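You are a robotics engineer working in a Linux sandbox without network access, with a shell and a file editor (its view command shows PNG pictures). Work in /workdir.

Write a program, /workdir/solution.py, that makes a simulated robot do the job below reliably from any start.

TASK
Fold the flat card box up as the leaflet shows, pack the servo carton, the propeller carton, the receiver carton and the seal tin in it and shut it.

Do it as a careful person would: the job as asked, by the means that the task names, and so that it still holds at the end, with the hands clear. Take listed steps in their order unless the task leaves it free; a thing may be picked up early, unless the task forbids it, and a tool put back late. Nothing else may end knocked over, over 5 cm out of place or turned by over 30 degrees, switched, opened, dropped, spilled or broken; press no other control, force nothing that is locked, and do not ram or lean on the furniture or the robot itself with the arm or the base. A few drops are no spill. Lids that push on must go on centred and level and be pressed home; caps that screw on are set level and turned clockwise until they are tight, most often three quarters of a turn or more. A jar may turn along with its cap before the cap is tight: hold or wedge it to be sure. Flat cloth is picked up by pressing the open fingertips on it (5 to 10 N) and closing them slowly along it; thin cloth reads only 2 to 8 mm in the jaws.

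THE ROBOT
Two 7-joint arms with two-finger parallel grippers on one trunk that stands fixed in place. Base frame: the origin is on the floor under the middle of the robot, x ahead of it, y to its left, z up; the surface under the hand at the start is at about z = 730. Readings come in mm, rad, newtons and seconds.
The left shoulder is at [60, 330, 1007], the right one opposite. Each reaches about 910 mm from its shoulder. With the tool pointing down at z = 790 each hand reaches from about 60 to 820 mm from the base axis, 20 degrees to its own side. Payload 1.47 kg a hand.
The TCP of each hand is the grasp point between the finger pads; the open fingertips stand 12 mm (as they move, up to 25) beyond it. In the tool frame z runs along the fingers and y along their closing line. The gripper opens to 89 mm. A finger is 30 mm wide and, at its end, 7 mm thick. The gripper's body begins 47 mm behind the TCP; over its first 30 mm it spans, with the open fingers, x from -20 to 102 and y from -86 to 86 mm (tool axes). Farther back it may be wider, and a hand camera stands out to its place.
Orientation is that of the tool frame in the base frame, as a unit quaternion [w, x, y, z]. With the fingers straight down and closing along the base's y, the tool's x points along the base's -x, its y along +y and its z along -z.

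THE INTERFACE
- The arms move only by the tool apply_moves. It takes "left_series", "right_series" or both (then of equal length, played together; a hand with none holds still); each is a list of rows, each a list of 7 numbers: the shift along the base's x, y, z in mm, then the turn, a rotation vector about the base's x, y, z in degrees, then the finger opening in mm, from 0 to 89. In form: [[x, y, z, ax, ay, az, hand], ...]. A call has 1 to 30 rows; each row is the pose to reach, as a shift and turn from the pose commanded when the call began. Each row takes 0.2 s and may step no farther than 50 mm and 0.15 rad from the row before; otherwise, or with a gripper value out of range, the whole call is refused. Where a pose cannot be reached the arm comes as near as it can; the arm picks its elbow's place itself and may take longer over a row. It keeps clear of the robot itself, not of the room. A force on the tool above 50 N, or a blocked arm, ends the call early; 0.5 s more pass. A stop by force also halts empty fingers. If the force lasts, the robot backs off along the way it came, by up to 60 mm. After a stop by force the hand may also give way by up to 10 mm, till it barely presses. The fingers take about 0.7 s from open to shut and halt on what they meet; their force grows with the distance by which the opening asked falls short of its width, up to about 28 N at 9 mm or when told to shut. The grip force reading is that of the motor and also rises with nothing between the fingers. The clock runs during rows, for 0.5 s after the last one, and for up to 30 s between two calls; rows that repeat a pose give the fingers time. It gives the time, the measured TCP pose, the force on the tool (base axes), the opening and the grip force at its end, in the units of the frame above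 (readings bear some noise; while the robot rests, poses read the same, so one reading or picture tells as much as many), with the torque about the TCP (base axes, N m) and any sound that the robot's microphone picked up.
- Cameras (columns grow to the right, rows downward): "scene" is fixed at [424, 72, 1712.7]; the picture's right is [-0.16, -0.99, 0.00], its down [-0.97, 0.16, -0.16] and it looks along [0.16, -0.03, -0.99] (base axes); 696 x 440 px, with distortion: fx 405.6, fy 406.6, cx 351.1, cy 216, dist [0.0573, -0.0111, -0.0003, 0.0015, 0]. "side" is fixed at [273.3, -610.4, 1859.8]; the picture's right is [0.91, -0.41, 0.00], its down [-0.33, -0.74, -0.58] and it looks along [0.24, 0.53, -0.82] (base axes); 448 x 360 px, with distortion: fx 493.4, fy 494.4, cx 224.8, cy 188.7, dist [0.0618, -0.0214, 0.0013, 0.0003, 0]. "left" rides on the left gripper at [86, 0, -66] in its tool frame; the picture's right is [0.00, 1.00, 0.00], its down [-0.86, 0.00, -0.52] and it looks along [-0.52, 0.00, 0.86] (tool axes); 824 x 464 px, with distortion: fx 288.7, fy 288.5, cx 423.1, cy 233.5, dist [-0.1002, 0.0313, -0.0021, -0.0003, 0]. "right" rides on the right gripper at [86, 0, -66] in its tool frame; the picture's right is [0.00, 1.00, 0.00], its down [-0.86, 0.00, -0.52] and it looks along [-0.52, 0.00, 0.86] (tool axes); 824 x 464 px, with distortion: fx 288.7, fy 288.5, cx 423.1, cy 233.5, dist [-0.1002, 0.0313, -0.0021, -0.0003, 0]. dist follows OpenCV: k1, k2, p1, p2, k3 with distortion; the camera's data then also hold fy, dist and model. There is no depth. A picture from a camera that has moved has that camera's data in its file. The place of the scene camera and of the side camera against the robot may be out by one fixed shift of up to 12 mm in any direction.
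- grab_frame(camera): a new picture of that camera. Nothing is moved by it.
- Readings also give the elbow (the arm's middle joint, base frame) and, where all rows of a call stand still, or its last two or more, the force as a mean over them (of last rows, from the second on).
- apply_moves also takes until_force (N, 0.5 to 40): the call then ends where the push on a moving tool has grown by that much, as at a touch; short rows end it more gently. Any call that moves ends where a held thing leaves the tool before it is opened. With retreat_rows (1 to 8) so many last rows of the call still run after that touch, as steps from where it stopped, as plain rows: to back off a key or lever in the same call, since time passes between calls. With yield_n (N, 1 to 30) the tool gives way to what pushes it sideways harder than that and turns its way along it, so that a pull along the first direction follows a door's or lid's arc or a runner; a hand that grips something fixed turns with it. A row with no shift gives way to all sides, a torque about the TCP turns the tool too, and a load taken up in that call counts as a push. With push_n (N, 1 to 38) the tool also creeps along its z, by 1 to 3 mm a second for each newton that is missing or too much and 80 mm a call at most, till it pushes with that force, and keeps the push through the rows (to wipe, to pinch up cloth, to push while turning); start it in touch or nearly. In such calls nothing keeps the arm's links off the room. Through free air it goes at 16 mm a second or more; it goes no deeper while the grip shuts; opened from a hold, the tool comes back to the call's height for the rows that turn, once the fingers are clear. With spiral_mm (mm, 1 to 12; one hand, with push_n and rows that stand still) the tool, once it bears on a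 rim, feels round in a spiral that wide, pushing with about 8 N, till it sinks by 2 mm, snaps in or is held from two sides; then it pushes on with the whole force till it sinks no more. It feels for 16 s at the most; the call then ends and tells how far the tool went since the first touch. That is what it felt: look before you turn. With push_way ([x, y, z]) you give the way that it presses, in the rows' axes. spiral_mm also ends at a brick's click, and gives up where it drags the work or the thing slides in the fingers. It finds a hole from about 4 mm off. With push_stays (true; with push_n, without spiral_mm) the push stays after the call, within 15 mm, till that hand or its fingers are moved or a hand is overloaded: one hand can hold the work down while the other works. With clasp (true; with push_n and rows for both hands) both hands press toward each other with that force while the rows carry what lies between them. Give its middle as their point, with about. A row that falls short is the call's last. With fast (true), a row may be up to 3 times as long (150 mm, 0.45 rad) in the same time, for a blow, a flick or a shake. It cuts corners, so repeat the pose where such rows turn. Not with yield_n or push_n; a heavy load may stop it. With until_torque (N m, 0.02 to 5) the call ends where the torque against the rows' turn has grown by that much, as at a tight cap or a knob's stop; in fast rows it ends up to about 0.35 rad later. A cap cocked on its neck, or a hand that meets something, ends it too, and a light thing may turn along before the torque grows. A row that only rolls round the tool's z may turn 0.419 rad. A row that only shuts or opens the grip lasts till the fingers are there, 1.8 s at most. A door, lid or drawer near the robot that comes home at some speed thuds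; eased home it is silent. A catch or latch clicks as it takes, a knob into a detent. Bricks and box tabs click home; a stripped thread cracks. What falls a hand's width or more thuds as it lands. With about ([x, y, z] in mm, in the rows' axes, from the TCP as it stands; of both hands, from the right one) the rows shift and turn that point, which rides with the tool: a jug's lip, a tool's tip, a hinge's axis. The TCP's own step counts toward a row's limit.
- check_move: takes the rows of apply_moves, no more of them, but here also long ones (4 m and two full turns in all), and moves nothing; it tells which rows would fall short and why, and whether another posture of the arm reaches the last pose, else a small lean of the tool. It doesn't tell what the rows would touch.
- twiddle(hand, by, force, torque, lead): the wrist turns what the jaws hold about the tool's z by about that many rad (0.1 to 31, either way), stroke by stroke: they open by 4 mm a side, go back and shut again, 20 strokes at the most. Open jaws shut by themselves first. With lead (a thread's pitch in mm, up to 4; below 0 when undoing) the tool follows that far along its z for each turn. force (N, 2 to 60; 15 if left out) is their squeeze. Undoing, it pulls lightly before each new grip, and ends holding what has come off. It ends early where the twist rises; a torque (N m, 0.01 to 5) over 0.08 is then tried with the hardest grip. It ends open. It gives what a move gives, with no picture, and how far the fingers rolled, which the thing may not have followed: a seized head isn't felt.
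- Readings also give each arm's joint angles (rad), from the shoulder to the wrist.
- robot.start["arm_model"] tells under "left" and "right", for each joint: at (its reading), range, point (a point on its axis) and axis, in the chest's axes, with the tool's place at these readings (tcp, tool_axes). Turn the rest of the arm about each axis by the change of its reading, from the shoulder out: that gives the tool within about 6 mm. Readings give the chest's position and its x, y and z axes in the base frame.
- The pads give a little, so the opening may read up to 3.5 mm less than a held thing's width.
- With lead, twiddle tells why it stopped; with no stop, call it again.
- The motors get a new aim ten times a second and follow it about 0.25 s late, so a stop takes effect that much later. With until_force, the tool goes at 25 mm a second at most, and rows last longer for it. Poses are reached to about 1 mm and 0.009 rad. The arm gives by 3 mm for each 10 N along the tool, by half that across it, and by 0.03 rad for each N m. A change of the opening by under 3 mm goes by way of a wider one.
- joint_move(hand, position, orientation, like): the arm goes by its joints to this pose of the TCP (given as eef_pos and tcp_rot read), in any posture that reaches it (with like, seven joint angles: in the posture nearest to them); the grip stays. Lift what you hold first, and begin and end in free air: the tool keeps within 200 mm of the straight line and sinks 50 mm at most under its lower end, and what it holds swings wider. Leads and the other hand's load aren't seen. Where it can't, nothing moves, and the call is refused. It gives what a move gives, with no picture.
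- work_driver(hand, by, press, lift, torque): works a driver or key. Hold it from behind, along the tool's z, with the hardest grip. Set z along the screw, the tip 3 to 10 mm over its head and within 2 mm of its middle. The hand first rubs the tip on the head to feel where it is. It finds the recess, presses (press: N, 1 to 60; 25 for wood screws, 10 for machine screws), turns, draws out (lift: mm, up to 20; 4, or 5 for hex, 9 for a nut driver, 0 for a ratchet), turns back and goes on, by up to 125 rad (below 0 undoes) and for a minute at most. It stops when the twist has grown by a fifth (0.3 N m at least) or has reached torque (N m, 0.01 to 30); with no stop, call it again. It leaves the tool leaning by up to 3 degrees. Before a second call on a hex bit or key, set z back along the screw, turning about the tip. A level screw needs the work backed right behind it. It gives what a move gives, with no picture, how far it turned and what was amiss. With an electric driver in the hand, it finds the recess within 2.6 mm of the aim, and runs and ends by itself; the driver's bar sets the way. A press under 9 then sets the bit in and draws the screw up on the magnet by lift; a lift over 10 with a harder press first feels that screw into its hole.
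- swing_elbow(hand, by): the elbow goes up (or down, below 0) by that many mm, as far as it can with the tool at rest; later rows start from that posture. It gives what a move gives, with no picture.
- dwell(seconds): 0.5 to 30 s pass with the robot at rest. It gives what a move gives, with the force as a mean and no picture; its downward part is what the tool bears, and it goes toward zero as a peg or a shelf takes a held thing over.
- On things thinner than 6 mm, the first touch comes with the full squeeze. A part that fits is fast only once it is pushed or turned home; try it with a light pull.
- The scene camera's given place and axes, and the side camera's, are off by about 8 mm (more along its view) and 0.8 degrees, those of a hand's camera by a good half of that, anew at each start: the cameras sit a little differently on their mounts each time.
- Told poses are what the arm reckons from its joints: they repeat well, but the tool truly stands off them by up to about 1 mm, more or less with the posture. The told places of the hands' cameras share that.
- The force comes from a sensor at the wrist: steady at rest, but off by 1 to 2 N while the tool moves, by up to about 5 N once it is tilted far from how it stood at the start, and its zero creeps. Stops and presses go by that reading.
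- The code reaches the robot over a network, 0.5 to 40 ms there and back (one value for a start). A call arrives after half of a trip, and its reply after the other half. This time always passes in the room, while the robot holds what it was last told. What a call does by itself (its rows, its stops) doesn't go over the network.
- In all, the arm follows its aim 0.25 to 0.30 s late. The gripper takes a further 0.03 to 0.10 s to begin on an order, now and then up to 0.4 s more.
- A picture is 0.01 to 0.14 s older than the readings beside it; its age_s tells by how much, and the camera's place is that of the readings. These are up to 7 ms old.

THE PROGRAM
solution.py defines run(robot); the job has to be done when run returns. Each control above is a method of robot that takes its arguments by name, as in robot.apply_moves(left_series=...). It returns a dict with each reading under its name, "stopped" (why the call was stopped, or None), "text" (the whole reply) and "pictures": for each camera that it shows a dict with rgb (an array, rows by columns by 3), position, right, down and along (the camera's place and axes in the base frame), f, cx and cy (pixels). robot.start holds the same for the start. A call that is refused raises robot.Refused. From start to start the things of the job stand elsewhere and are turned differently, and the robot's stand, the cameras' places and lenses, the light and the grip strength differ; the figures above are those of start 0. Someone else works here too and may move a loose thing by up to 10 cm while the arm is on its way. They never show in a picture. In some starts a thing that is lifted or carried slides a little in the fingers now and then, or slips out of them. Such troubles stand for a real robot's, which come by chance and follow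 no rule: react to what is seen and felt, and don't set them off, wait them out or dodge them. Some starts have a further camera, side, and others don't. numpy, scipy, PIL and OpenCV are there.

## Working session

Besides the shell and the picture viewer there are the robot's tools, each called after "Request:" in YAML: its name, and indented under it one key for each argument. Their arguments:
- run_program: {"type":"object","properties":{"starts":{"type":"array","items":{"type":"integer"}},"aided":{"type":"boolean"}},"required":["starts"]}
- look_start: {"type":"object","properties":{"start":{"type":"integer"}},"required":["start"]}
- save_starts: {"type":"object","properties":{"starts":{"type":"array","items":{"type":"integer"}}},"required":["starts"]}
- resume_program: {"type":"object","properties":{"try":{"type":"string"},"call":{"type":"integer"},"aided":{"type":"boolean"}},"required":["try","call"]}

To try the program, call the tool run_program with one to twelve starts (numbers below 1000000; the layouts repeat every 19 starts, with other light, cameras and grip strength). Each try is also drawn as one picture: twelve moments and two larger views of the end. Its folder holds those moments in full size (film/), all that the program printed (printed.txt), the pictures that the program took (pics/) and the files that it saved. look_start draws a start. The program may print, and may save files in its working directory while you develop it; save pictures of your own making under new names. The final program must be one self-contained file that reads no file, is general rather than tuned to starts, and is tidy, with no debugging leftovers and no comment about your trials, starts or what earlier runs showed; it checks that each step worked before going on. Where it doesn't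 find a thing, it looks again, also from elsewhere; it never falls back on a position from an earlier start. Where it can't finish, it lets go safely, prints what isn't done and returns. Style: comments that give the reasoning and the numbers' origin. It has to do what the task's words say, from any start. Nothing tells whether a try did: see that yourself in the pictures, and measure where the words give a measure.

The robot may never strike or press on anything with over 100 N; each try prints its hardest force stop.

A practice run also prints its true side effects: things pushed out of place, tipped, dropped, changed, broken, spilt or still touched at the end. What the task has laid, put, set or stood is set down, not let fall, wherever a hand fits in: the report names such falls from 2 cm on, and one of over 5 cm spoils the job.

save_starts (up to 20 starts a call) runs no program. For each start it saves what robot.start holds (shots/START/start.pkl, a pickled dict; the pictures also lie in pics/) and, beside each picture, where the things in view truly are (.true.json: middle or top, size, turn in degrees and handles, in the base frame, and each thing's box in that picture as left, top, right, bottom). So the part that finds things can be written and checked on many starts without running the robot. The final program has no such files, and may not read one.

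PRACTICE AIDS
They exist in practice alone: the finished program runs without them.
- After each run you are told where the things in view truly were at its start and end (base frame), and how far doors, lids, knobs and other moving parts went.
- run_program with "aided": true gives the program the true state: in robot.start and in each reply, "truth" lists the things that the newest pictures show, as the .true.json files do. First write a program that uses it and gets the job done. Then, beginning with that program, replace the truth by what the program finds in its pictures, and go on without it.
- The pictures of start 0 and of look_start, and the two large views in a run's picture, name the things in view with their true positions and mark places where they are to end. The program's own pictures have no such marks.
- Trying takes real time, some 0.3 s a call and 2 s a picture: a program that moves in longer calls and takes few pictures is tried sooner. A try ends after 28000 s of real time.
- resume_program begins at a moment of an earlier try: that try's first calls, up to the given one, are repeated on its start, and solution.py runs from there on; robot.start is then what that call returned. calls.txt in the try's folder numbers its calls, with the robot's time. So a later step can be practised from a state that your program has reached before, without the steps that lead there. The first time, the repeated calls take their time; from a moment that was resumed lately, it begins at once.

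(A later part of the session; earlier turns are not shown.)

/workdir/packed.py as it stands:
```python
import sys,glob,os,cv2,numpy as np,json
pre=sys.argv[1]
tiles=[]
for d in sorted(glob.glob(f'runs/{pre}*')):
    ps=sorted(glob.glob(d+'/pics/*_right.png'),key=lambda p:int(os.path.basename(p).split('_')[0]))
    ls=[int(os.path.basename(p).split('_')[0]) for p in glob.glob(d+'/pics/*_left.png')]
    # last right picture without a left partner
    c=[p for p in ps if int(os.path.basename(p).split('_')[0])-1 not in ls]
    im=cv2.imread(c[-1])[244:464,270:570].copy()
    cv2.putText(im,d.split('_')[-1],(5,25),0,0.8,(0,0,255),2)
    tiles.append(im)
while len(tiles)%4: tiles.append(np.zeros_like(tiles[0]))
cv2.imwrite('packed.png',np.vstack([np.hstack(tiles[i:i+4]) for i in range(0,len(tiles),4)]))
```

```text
truly, at the end (base frame, mm): flat card box middle [425.0, 109.0, 731.0], turned -90.0 degrees; servo carton middle [398.0, 142.0, 743.0], turned 0.0 degrees; flat card box inside top [426.0, 109.0, 733.0], turned -90.0 degrees; propeller carton middle [457.0, 76.0, 742.0], turned 180.0 degrees; receiver carton middle [397.0, 79.0, 742.0], turned 180.0 degrees; seal tin middle [457.0, 145.0, 742.0], turned -4.0 degrees; flat card box right lid wing middle [429.0, 30.0, 760.0], turned to 92.8 degrees (shut 90.0, open 0.0); flat card box right side middle [425.0, 24.0, 756.0], turned to 90.0 degrees (shut 90.0, open 0.0); flat card box left lid wing middle [429.0, 187.0, 760.0], turned to 93.4 degrees (shut 90.0, open 0.0); flat card box left side middle [425.0, 193.0, 756.0], turned to 89.5 degrees (shut 90.0, open 0.0); flat card box right back ear middle [498.0, 51.0, 755.0], turned to 89.4 degrees (shut 90.0, open 0.0); flat card box lid middle [432.0, 108.0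, 779.0], turned to 93.1 degrees (shut 90.0, open 0.0); flat card box right front ear middle [351.0, 54.0, 756.0], turned to 89.6 degrees (shut 90.0, open 0.0); flat card box left back ear middle [498.0, 166.0, 756.0], turned to 89.4 degrees (shut 90.0, open 0.0); flat card box left front ear middle [351.0, 164.0, 756.0], turned to 89.6 degrees (shut 90.0, open 0.0); flat card box wall top middle [351.0, 109.0, 780.0], turned to 86.3 degrees (shut 90.0, open 0.0)
truly, parts that move: flat card box left front ear turns from 90 (shut) to 0 (open) degrees: -0 at the start, -27.9 to 148.3 on the way, 89.6 at the end; flat card box right front ear turns from 90 (shut) to 0 (open) degrees: -0 at the start, -27.9 to 149.2 on the way, 89.6 at the end; flat card box right side turns from 90 (shut) to 0 (open) degrees: 0 at the start, 0 to 146.4 on the way, 90 at the end; flat card box inner wall turns from 90 (shut) to 0 (open) degrees: 0 at the start, 0 to 109.6 on the way, 92.9 at the end; flat card box wall top turns from 90 (shut) to 0 (open) degrees: -0 at the start, -0 to 97.7 on the way, 86.3 at the end; flat card box front wall turns from 90 (shut) to 0 (open) degrees: -0 at the start, -0 to 90.6 on the way, 89.4 at the end; flat card box left side turns from 90 (shut) to 0 (open) degrees: 0 at the start, 0 to 146.7 on the way, 89.5 at the end; flat card box right back ear turns from 90 (shut) to 0 (open) degrees: 0 at the start, -27.9 to 151.9 on the way, 89.4 at the end
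The box is folded, packed and shut.

start 94: the program ran to its end; ended at 949 s after 410 calls; force stops 0; side effects: none; picture: runs/055_start94/film.png
truly, at the start (base frame, mm): flat card box middle [362.0, 238.0, 731.0], turned -86.0 degrees; servo carton middle [274.0, -17.0, 740.0], turned 115.0 degrees; flat card box inside top [364.0, 238.0, 733.0], turned -86.0 degrees; propeller carton middle [397.0, 0.0, 739.0], turned 10.0 degrees; receiver carton middle [648.0, 21.0, 739.0], turned -3.0 degrees; seal tin middle [518.0, -8.0, 739.0], turned -132.0 degrees; flat card box back wall middle [463.0, 245.0, 731.0], turned to -0.0 degrees (shut 90.0, open 0.0); flat card box left back ear middle [455.0, 352.0, 731.0], turned to 0.0 degrees (shut 90.0, open 0.0); flat card box left side middle [355.0, 346.0, 731.0], turned to 0.0 degrees (shut 90.0, open 0.0); flat card box right back ear middle [469.0, 137.0, 731.0], turned to 0.0 degrees (shut 90.0, open 0.0); flat card box lid middle [558.0, 251.0, 731.0], turned to -0.0 degrees (shut 90.0, open 0.0); flat card box right side middle [369.0, 130.0, 731.0], turned to 0.0 degrees (shut 90.0, open 0.0); flat card box left lid wing middle [555.0, 349.0, 731.0], turned to 0.0 degrees (shut 90.0, open 0.0); flat card box front wall middle [262.0, 232.0, 731.0], turned to -0.0 degrees (shut 90.0, open 0.0); flat card box left front ear middle [253.0, 339.0, 731.0], turned to -0.0 degrees (shut 90.0, open 0.0); flat card box right lid wing middle [567.0, 154.0, 731.0], turned to 0.0 degrees (shut 90.0, open 0.0)
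truly, at the end (base frame, mm): flat card box middle [424.0, 110.0, 731.0], turned -90.0 degrees; servo carton middle [398.0, 142.0, 743.0], turned 0.0 degrees; flat card box inside top [426.0, 110.0, 733.0], turned -90.0 degrees; propeller carton middle [453.0, 145.0, 742.0], turned 0.0 degrees; receiver carton middle [396.0, 78.0, 742.0], turned 0.0 degrees; flat card box left lid wing middle [428.0, 189.0, 760.0], turned to 93.1 degrees (shut 90.0, open 0.0); flat card box right lid wing middle [428.0, 31.0, 760.0], turned to 91.5 degrees (shut 90.0, open 0.0); flat card box left side middle [424.0, 194.0, 756.0], turned to 90.0 degrees (shut 90.0, open 0.0); flat card box right side middle [424.0, 27.0, 756.0], turned to 90.7 degrees (shut 90.0, open 0.0); flat card box left back ear middle [497.0, 167.0, 755.0], turned to 89.4 degrees (shut 90.0, open 0.0); flat card box right back ear middle [498.0, 54.0, 755.0], turned to 89.5 degrees (shut 90.0, open 0.0); flat card box lid middle [431.0, 110.0, 779.0], turned to 93.3 degrees (shut 90.0, open 0.0); flat card box left front ear middle [350.0, 165.0, 756.0], turned to 89.6 degrees (shut 90.0, open 0.0); flat card box right front ear middle [351.0, 56.0, 755.0], turned to 89.6 degrees (shut 90.0, open 0.0); flat card box wall top middle [350.0, 110.0, 780.0], turned to 86.1 degrees (shut 90.0, open 0.0); flat card box lid flap middle [359.0, 110.0, 758.0], turned to 86.3 degrees (shut 90.0, open 0.0)
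truly, parts that move: flat card box back wall turns from 90 (shut) to 0 (open) degrees: -0 at the start, -0.2 to 90.5 on the way, 87.4 at the end; flat card box left back ear turns from 90 (shut) to 0 (open) degrees: 0 at the start, -29.6 to 151.2 on the way, 89.4 at the end; flat card box left side turns from 90 (shut) to 0 (open) degrees: 0 at the start, 0 to 147.1 on the way, 90 at the end; flat card box right back ear turns from 90 (shut) to 0 (open) degrees: 0 at the start, -33.5 to 153.7 on the way, 89.5 at the end; flat card box lid turns from 90 (shut) to 0 (open) degrees: -0 at the start, -0.5 to 93.3 on the way, 93.3 at the end; flat card box right side turns from 90 (shut) to 0 (open) degrees: 0 at the start, 0 to 147.9 on the way, 90.7 at the end; flat card box left lid wing turns from 90 (shut) to 0 (open) degrees: 0 at the start, 0 to 155.6 on the way, 93.1 at the end; flat card box front wall turns from 90 (shut) to 0 (open) degrees: -0 at the start, -0 to 90.6 on the way, 89.4 at the end
Trying again: the fingers did not shut on the seal tin
The box is folded, packed and shut.

start 95: the program ran to its end; ended at 944 s after 406 calls; force stops 0; side effects: none; picture: runs/055_start95/film.png
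truly, at the start (base frame, mm): flat card box middle [508.0, 117.0, 731.0], turned -85.0 degrees; servo carton middle [469.0, -164.0, 740.0], turned -42.0 degrees; flat card box inside top [510.0, 117.0, 733.0], turned -85.0 degrees; propeller carton middle [607.0, -109.0, 739.0], turned -103.0 degrees; receiver carton middle [793.0, -35.0, 739.0], turned 106.0 degrees; seal tin middle [678.0, -80.0, 739.0], turned 170.0 degrees; flat card box left front ear middle [396.0, 216.0, 731.0], turned to -0.0 degrees (shut 90.0, open 0.0); flat card box front wall middle [408.0, 108.0, 731.0], turned to -0.0 degrees (shut 90.0, open 0.0); flat card box wall top middle [380.0, 106.0, 731.0], turned to -0.0 degrees (shut 90.0, open 0.0); flat card box left side middle [498.0, 225.0, 731.0], turned to 0.0 degrees (shut 90.0, open 0.0); flat card box inner wall middle [353.0, 103.0, 731.0], turned to 0.0 degrees (shut 90.0, open 0.0); flat card box right front ear middle [416.0, 0.0, 731.0], turned to -0.0 degrees (shut 90.0, open 0.0); flat card box right side middle [518.0, 10.0, 731.0], turned to 0.0 degrees (shut 90.0, open 0.0); flat card box left back ear middle [598.0, 234.0, 731.0], turned to 0.0 degrees (shut 90.0, open 0.0); flat card box back wall middle [608.0, 126.0, 731.0], turned to -0.0 degrees (shut 90.0, open 0.0); blue test plug middle [537.0, 367.0, 736.0], turned 90.0 degrees
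truly, at the end (base frame, mm): flat card box middle [430.0, 111.0, 731.0], turned -90.0 degrees; servo carton middle [402.0, 143.0, 743.0], turned 0.0 degrees; flat card box inside top [432.0, 111.0, 733.0], turned -90.0 degrees; propeller carton middle [461.0, 147.0, 742.0], turned -90.0 degrees; receiver carton middle [405.0, 77.0, 742.0], turned 1.0 degrees; seal tin middle [462.0, 76.0, 742.0], turned 143.0 degrees; flat card box left lid wing middle [434.0, 190.0, 760.0], turned to 92.3 degrees (shut 90.0, open 0.0); flat card box right lid wing middle [435.0, 31.0, 760.0], turned to 90.7 degrees (shut 90.0, open 0.0); flat card box left side middle [430.0, 195.0, 756.0], turned to 89.8 degrees (shut 90.0, open 0.0); flat card box right side middle [431.0, 26.0, 756.0], turned to 89.4 degrees (shut 90.0, open 0.0); flat card box left back ear middle [503.0, 168.0, 756.0], turned to 89.4 degrees (shut 90.0, open 0.0); flat card box lid middle [437.0, 111.0, 779.0], turned to 93.2 degrees (shut 90.0, open 0.0); flat card box left front ear middle [356.0, 165.0, 756.0], turned to 89.6 degrees (shut 90.0, open 0.0); flat card box right back ear middle [504.0, 54.0, 756.0], turned to 89.4 degrees (shut 90.0, open 0.0); flat card box right front ear middle [357.0, 55.0, 756.0], turned to 89.6 degrees (shut 90.0, open 0.0); flat card box wall top middle [357.0, 110.0, 780.0], turned to 84.6 degrees (shut 90.0, open 0.0)
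truly, parts that move: flat card box left front ear turns from 90 (shut) to 0 (open) degrees: -0 at the start, -27.9 to 150.5 on the way, 89.6 at the end; flat card box front wall turns from 90 (shut) to 0 (open) degrees: -0 at the start, -0 to 90.6 on the way, 89.4 at the end; flat card box wall top turns from 90 (shut) to 0 (open) degrees: -0 at the start, -0 to 98 on the way, 84.6 at the end; flat card box left side turns from 90 (shut) to 0 (open) degrees: 0 at the start, 0 to 146.7 on the way, 89.8 at the end; flat card box inner wall turns from 90 (shut) to 0 (open) degrees: 0 at the start, 0 to 109.9 on the way, 94.6 at the end; flat card box right front ear turns from 90 (shut) to 0 (open) degrees: -0 at the start, -27.9 to 153.4 on the way, 89.6 at the end; flat card box right side turns from 90 (shut) to 0 (open) degrees: 0 at the start, 0 to 146.5 on the way, 89.4 at the end; flat card box left back ear turns from 90 (shut) to 0 (open) degrees: 0 at the start, -27.9 to 151.2 on the way, 89.4 at the end
The box is folded, packed and shut.

start 96: the program ran to its end; ended at 966 s after 418 calls; force stops 0; side effects: none; picture: runs/055_start96/film.png
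truly, at the start (base frame, mm): flat card box middle [379.0, 185.0, 731.0], turned -65.0 degrees; servo carton middle [433.0, -2.0, 740.0], turned -69.0 degrees; flat card box inside top [381.0, 186.0, 733.0], turned -65.0 degrees; propeller carton middle [681.0, 25.0, 739.0], turned -58.0 degrees; receiver carton middle [455.0, -104.0, 739.0], turned -79.0 degrees; seal tin middle [568.0, -75.0, 739.0], turned 131.0 degrees; flat card box back wall middle [471.0, 227.0, 731.0], turned to -0.0 degrees (shut 90.0, open 0.0); flat card box right side middle [425.0, 87.0, 731.0], turned to 0.0 degrees (shut 90.0, open 0.0); flat card box right back ear middle [515.0, 129.0, 731.0], turned to 0.0 degrees (shut 90.0, open 0.0); flat card box left side middle [334.0, 284.0, 731.0], turned to -0.0 degrees (shut 90.0, open 0.0); flat card box left back ear middle [425.0, 325.0, 731.0], turned to 0.0 degrees (shut 90.0, open 0.0); flat card box front wall middle [288.0, 143.0, 731.0], turned to -0.0 degrees (shut 90.0, open 0.0); club t-shirt middle [516.0, -384.0, 732.0], its own corners (two of the hem, then the upper outer ends) [[271.0, -239.0, 732.0], [300.0, -571.0, 732.0], [653.0, -626.0, 733.0], [609.0, -123.0, 733.0]], the middle of its top edge [718.0, -367.0, 732.0], 100% lying open; flat card box lid middle [558.0, 267.0, 731.0], turned to 0.0 degrees (shut 90.0, open 0.0); flat card box wall top middle [263.0, 132.0, 731.0], turned to -0.0 degrees (shut 90.0, open 0.0); flat card box right front ear middle [331.0, 44.0, 731.0], turned to -0.0 degrees (shut 90.0, open 0.0)
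truly, at the end (base frame, mm): flat card box middle [424.0, 110.0, 731.0], turned -90.0 degrees; servo carton middle [395.0, 142.0, 743.0], turned -180.0 degrees; flat card box inside top [425.0, 110.0, 733.0], turned -90.0 degrees; propeller carton middle [453.0, 76.0, 742.0], turned -89.0 degrees; receiver carton middle [396.0, 78.0, 742.0], turned -180.0 degrees; flat card box right lid wing middle [428.0, 31.0, 762.0], turned to 91.7 degrees (shut 90.0, open 0.0); flat card box left lid wing middle [427.0, 189.0, 762.0], turned to 93.7 degrees (shut 90.0, open 0.0); flat card box right side middle [424.0, 26.0, 756.0], turned to 89.2 degrees (shut 90.0, open 0.0); flat card box left side middle [423.0, 194.0, 756.0], turned to 89.9 degrees (shut 90.0, open 0.0); flat card box lid middle [431.0, 110.0, 780.0], turned to 91.9 degrees (shut 90.0, open 0.0); flat card box left back ear middle [497.0, 168.0, 756.0], turned to 89.4 degrees (shut 90.0, open 0.0); flat card box right back ear middle [497.0, 54.0, 756.0], turned to 89.4 degrees (shut 90.0, open 0.0); flat card box right front ear middle [351.0, 55.0, 756.0], turned to 89.6 degrees (shut 90.0, open 0.0); flat card box left front ear middle [350.0, 164.0, 756.0], turned to 89.6 degrees (shut 90.0, open 0.0); flat card box wall top middle [350.0, 110.0, 780.0], turned to 85.9 degrees (shut 90.0, open 0.0); flat card box lid flap middle [358.0, 110.0, 762.0], turned to 87.6 degrees (shut 90.0, open 0.0)
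truly, parts that move: flat card box back wall turns from 90 (shut) to 0 (open) degrees: -0 at the start, -0.1 to 90.5 on the way, 87.3 at the end; flat card box right side turns from 90 (shut) to 0 (open) degrees: 0 at the start, 0 to 146.5 on the way, 89.2 at the end; flat card box right back ear turns from 90 (shut) to 0 (open) degrees: 0 at the start, -27.9 to 150.5 on the way, 89.4 at the end; flat card box left side turns from 90 (shut) to 0 (open) degrees: -0 at the start, -0 to 148 on the way, 89.9 at the end; flat card box left back ear turns from 90 (shut) to 0 (open) degrees: 0 at the start, -34.1 to 152.5 on the way, 89.4 at the end; flat card box front wall turns from 90 (shut) to 0 (open) degrees: -0 at the start, -0 to 90.6 on the way, 89.4 at the end; flat card box lid turns from 90 (shut) to 0 (open) degrees: 0 at the start, -0.5 to 91.9 on the way, 91.9 at the end; flat card box wall top turns from 90 (shut) to 0 (open) degrees: -0 at the start, -0 to 98.1 on the way, 85.9 at the end
The box is folded, packed and shut.

start 97: the program ran to its end; ended at 927 s after 393 calls; force stops 0; side effects: none; picture: runs/055_start97/film.png
truly, at the start (base frame, mm): flat card box middle [426.0, 51.0, 731.0], turned -115.0 degrees; servo carton middle [343.0, -259.0, 740.0], turned -4.0 degrees; flat card box inside top [428.0, 50.0, 733.0], turned -115.0 degrees; propeller carton middle [467.0, -161.0, 739.0], turned 172.0 degrees; receiver carton middle [529.0, -191.0, 739.0], turned -86.0 degrees; seal tin middle [675.0, -186.0, 739.0], turned 40.0 degrees; flat card box front wall middle [335.0, 93.0, 731.0], turned to -0.0 degrees (shut 90.0, open 0.0); flat card box wall top middle [310.0, 104.0, 731.0], turned to -0.0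 degrees (shut 90.0, open 0.0); flat card box right side middle [381.0, -47.0, 731.0], turned to 0.0 degrees (shut 90.0, open 0.0); flat card box right front ear middle [288.0, -4.0, 731.0], turned to -0.0 degrees (shut 90.0, open 0.0); flat card box inner wall middle [285.0, 116.0, 731.0], turned to 0.0 degrees (shut 90.0, open 0.0); flat card box left side middle [471.0, 149.0, 731.0], turned to 0.0 degrees (shut 90.0, open 0.0); flat card box left front ear middle [378.0, 192.0, 731.0], turned to -0.0 degrees (shut 90.0, open 0.0); flat card box back wall middle [518.0, 9.0, 731.0], turned to -0.0 degrees (shut 90.0, open 0.0); flat card box right back ear middle [472.0, -89.0, 731.0], turned to 0.0 degrees (shut 90.0, open 0.0); flat card box left back ear middle [562.0, 107.0, 731.0], turned to 0.0 degrees (shut 90.0, open 0.0)
truly, at the end (base frame, mm): flat card box middle [426.0, 52.0, 731.0], turned -90.0 degrees; servo carton middle [398.0, 20.0, 743.0], turned -1.0 degrees; flat card box inside top [427.0, 52.0, 733.0], turned -90.0 degrees; propeller carton middle [457.0, 88.0, 742.0], turned 180.0 degrees; receiver carton middle [399.0, 85.0, 742.0], turned -180.0 degrees; seal tin middle [456.0, 17.0, 742.0], turned 22.0 degrees; flat card box right lid wing middle [430.0, -26.0, 760.0], turned to 92.7 degrees (shut 90.0, open 0.0); flat card box left lid wing middle [429.0, 131.0, 760.0], turned to 93.3 degrees (shut 90.0, open 0.0); flat card box right side middle [426.0, -32.0, 756.0], turned to 89.5 degrees (shut 90.0, open 0.0); flat card box left side middle [425.0, 136.0, 756.0], turned to 89.7 degrees (shut 90.0, open 0.0); flat card box right back ear middle [499.0, -5.0, 756.0], turned to 89.4 degrees (shut 90.0, open 0.0); flat card box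 right front ear middle [352.0, -3.0, 756.0], turned to 89.6 degrees (shut 90.0, open 0.0); flat card box lid middle [433.0, 52.0, 778.0], turned to 93.4 degrees (shut 90.0, open 0.0); flat card box left back ear middle [499.0, 110.0, 756.0], turned to 89.4 degrees (shut 90.0, open 0.0); flat card box left front ear middle [352.0, 107.0, 756.0], turned to 89.6 degrees (shut 90.0, open 0.0); flat card box wall top middle [352.0, 52.0, 780.0], turned to 85.3 degrees (shut 90.0, open 0.0)
truly, parts that move: flat card box front wall turns from 90 (shut) to 0 (open) degrees: -0 at the start, -0 to 90.9 on the way, 89.4 at the end; flat card box wall top turns from 90 (shut) to 0 (open) degrees: -0 at the start, -0 to 97.3 on the way, 85.3 at the end; flat card box right side turns from 90 (shut) to 0 (open) degrees: 0 at the start, 0 to 147 on the way, 89.5 at the end; flat card box right front ear turns from 90 (shut) to 0 (open) degrees: -0 at the start, -29.5 to 150.6 on the way, 89.6 at the end; flat card box inner wall turns from 90 (shut) to 0 (open) degrees: 0 at the start, 0 to 109.3 on the way, 93.8 at the end; flat card box left side turns from 90 (shut) to 0 (open) degrees: 0 at the start, 0 to 147.8 on the way, 89.7 at the end; flat card box left front ear turns from 90 (shut) to 0 (open) degrees: -0 at the start, -32.9 to 153.8 on the way, 89.6 at the end; flat card box back wall turns from 90 (shut) to 0 (open) degrees: -0 at the start, -0.2 to 90.5 on the way, 87.4 at the end
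The box is folded, packed and shut.

start 98: the program ran to its end; ended at 919 s after 397 calls; force stops 0; side effects: none; picture: runs/055_start98/film.png
truly, at the start (base frame, mm): flat card box middle [399.0, 28.0, 731.0], turned -99.0 degrees; servo carton middle [384.0, -225.0, 740.0], turned 179.0 degrees; flat card box inside top [401.0, 28.0, 733.0], turned -99.0 degrees; propeller carton middle [438.0, -156.0, 739.0], turned -107.0 degrees; receiver carton middle [551.0, -195.0, 739.0], turned 49.0 degrees; seal tin middle [712.0, -149.0, 739.0], turned -67.0 degrees; flat card box left side middle [416.0, 135.0, 731.0], turned to 0.0 degrees (shut 90.0, open 0.0); flat card box left back ear middle [515.0, 119.0, 731.0], turned to 0.0 degrees (shut 90.0, open 0.0); flat card box back wall middle [499.0, 13.0, 731.0], turned to -0.0 degrees (shut 90.0, open 0.0); flat card box left front ear middle [315.0, 151.0, 731.0], turned to -0.0 degrees (shut 90.0, open 0.0); blue test plug middle [487.0, 267.0, 736.0], turned 90.0 degrees; flat card box left lid wing middle [611.0, 94.0, 731.0], turned to 0.0 degrees (shut 90.0, open 0.0); flat card box front wall middle [300.0, 44.0, 731.0], turned to -0.0 degrees (shut 90.0, open 0.0); flat card box lid middle [593.0, -2.0, 731.0], turned to -0.0 degrees (shut 90.0, open 0.0); flat card box wall top middle [273.0, 48.0, 731.0], turned to -0.0 degrees (shut 90.0, open 0.0); blue test lead middle [392.0, 291.0, 733.0]
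truly, at the end (base frame, mm): flat card box middle [425.0, 27.0, 731.0], turned -90.0 degrees; servo carton middle [398.0, 61.0, 743.0], turned 180.0 degrees; flat card box inside top [427.0, 27.0, 733.0], turned -90.0 degrees; propeller carton middle [456.0, 64.0, 742.0], turned -90.0 degrees; receiver carton middle [397.0, -4.0, 742.0], turned 0.0 degrees; seal tin middle [456.0, -7.0, 742.0], turned -84.0 degrees; flat card box right lid wing middle [429.0, -52.0, 760.0], turned to 91.1 degrees (shut 90.0, open 0.0); flat card box left lid wing middle [429.0, 106.0, 760.0], turned to 93.4 degrees (shut 90.0, open 0.0); flat card box right side middle [425.0, -57.0, 756.0], turned to 90.2 degrees (shut 90.0, open 0.0); flat card box left side middle [425.0, 112.0, 756.0], turned to 89.4 degrees (shut 90.0, open 0.0); flat card box right back ear middle [498.0, -30.0, 755.0], turned to 89.4 degrees (shut 90.0, open 0.0); flat card box lid middle [432.0, 27.0, 779.0], turned to 93.2 degrees (shut 90.0, open 0.0); flat card box right front ear middle [351.0, -27.0, 755.0], turned to 89.6 degrees (shut 90.0, open 0.0); flat card box left back ear middle [498.0, 85.0, 756.0], turned to 89.4 degrees (shut 90.0, open 0.0); flat card box left front ear middle [352.0, 82.0, 756.0], turned to 89.6 degrees (shut 90.0, open 0.0); flat card box wall top middle [351.0, 27.0, 780.0], turned to 87.5 degrees (shut 90.0, open 0.0)
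truly, parts that move: flat card box left side turns from 90 (shut) to 0 (open) degrees: 0 at the start, 0 to 148.3 on the way, 89.4 at the end; flat card box left back ear turns from 90 (shut) to 0 (open) degrees: 0 at the start, -35.5 to 152.1 on the way, 89.4 at the end; flat card box back wall turns from 90 (shut) to 0 (open) degrees: -0 at the start, -0.3 to 90.5 on the way, 87.4 at the end; flat card box left front ear turns from 90 (shut) to 0 (open) degrees: -0 at the start, -35.5 to 150.6 on the way, 89.6 at the end; flat card box left lid wing turns from 90 (shut) to 0 (open) degrees: 0 at the start, 0 to 155.9 on the way, 93.4 at the end; flat card box front wall turns from 90 (shut) to 0 (open) degrees: -0 at the start, -0 to 90.5 on the way, 89.4 at the end; flat card box lid turns from 90 (shut) to 0 (open) degrees: -0 at the start, -0.4 to 93.2 on the way, 93.2 at the end; flat card box wall top turns from 90 (shut) to 0 (open) degrees: -0 at the start, -0 to 97.9 on the way, 87.5 at the end
The box is folded, packed and shut.

start 99: the program ran to its end; ended at 945 s after 408 calls; force stops 0; side effects: none; picture: runs/055_start99/film.png
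truly, at the start (base frame, mm): flat card box middle [508.0, 176.0, 731.0], turned -105.0 degrees; servo carton middle [407.0, -118.0, 740.0], turned 108.0 degrees; flat card box inside top [509.0, 175.0, 733.0], turned -105.0 degrees; propeller carton middle [385.0, -25.0, 739.0], turned -137.0 degrees; receiver carton middle [323.0, 44.0, 739.0], turned -178.0 degrees; seal tin middle [614.0, -42.0, 739.0], turned -70.0 degrees; flat card box left front ear middle [437.0, 307.0, 731.0], turned to -0.0 degrees (shut 90.0, open 0.0); flat card box left side middle [536.0, 280.0, 731.0], turned to 0.0 degrees (shut 90.0, open 0.0); flat card box front wall middle [410.0, 202.0, 731.0], turned to -0.0 degrees (shut 90.0, open 0.0); blue test plug middle [487.0, 417.0, 736.0], turned 90.0 degrees; flat card box wall top middle [384.0, 209.0, 731.0], turned to -0.0 degrees (shut 90.0, open 0.0); flat card box inner wall middle [358.0, 216.0, 731.0], turned to 0.0 degrees (shut 90.0, open 0.0); flat card box left back ear middle [632.0, 254.0, 731.0], turned to 0.0 degrees (shut 90.0, open 0.0); blue test plug middle [487.0, 463.0, 736.0], turned 90.0 degrees; blue test lead middle [392.0, 440.0, 733.0]; flat card box back wall middle [605.0, 150.0, 731.0], turned to -0.0 degrees (shut 90.0, open 0.0)
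truly, at the end (base frame, mm): flat card box middle [426.0, 109.0, 731.0], turned -90.0 degrees; servo carton middle [398.0, 77.0, 743.0], turned 0.0 degrees; flat card box inside top [427.0, 109.0, 733.0], turned -90.0 degrees; propeller carton middle [457.0, 145.0, 742.0], turned -180.0 degrees; receiver carton middle [399.0, 142.0, 742.0], turned -180.0 degrees; seal tin middle [456.0, 74.0, 742.0], turned -100.0 degrees; flat card box right lid wing middle [430.0, 29.0, 761.0], turned to 90.5 degrees (shut 90.0, open 0.0); flat card box left lid wing middle [430.0, 188.0, 761.0], turned to 92.3 degrees (shut 90.0, open 0.0); flat card box right side middle [426.0, 24.0, 756.0], turned to 89.3 degrees (shut 90.0, open 0.0); flat card box left side middle [426.0, 193.0, 756.0], turned to 89.8 degrees (shut 90.0, open 0.0); flat card box right back ear middle [499.0, 51.0, 756.0], turned to 89.5 degrees (shut 90.0, open 0.0); flat card box lid middle [433.0, 109.0, 779.0], turned to 92.7 degrees (shut 90.0, open 0.0); flat card box right front ear middle [352.0, 54.0, 756.0], turned to 89.6 degrees (shut 90.0, open 0.0); flat card box left back ear middle [499.0, 166.0, 756.0], turned to 89.4 degrees (shut 90.0, open 0.0); flat card box left front ear middle [352.0, 164.0, 756.0], turned to 89.6 degrees (shut 90.0, open 0.0); flat card box wall top middle [352.0, 109.0, 780.0], turned to 86.2 degrees (shut 90.0, open 0.0)
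truly, parts that move: flat card box left front ear turns from 90 (shut) to 0 (open) degrees: -0 at the start, -36 to 151.5 on the way, 89.6 at the end; flat card box left side turns from 90 (shut) to 0 (open) degrees: 0 at the start, 0 to 148.4 on the way, 89.8 at the end; flat card box front wall turns from 90 (shut) to 0 (open) degrees: -0 at the start, -0 to 90.5 on the way, 89.4 at the end; flat card box wall top turns from 90 (shut) to 0 (open) degrees: -0 at the start, -0 to 98.4 on the way, 86.2 at the end; flat card box inner wall turns from 90 (shut) to 0 (open) degrees: 0 at the start, 0 to 109.4 on the way, 92.9 at the end; flat card box left back ear turns from 90 (shut) to 0 (open) degrees: 0 at the start, -35.9 to 152.9 on the way, 89.4 at the end; flat card box back wall turns from 90 (shut) to 0 (open) degrees: -0 at the start, -0.3 to 90.5 on the way, 87.4 at the end; flat card box right side turns from 90 (shut) to 0 (open) degrees: 0 at the start, 0 to 142.1 on the way, 89.3 at the end
The box is folded, packed and shut.
```

```bash
cd /workdir && python3 packed.py 055_ && for s in 054_start76 054_start87 055_start88 055_start91 055_start94; do echo == $s; grep -n -i "left the tool\|thud\|sound" runs/$s/calls.txt | cut -c1-260 | head -8; done; head -c 1200 runs/055_start88/calls.txt
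```

```text
== 054_start76
== 054_start87
== 055_start88
== 055_start91
== 055_start94
1 6.7 s joint_move
2 12.9 s joint_move
3 14.6 s apply_moves
4 14.7 s grab_frame
5 14.8 s grab_frame
6 19.0 s apply_moves
7 19.0 s grab_frame
8 19.1 s grab_frame
9 22.8 s apply_moves
10 22.8 s grab_frame
11 22.9 s grab_frame
12 26.7 s apply_moves
13 31.6 s apply_moves
14 33.2 s apply_moves
15 33.2 s grab_frame
16 36.6 s apply_moves
17 36.6 s grab_frame
18 37.9 s apply_moves
19 39.6 s apply_moves
20 41.4 s apply_moves
21 41.4 s grab_frame
22 45.3 s apply_moves
23 46.2 s apply_moves
24 48.9 s apply_moves
25 50.5 s apply_moves
26 52.1 s apply_moves
27 54.3 s apply_moves
28 54.3 s grab_frame
29 56.0 s apply_moves
30 58.5 s apply_moves
31 59.7 s apply_moves
32 59.7 s grab_frame
33 61.8 s apply_moves
34 66.8 s apply_moves
35 68.5 s apply_moves
36 69.2 s apply_moves
37 71.6 s apply_moves
38 73.0 s apply_moves
39 77.0 s apply_moves
40 78.3 s apply_moves
41 80.0 s apply_moves
42 81.4 s apply_moves
43 83.8 s apply_moves
44 87.3 s apply_moves
45 112.9 s dwell
46 115.4 s apply_moves
47 116.4 s apply_moves
48 117.5 s apply_moves
49 119.2 s apply_moves
50 120.4 s apply_moves
51 123.0 s apply_moves
52 123.0 s grab_frame
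53 123.1 s grab_frame
54 127.5 s apply_moves
55 127.5 s grab_frame
56 129.0 s 
```

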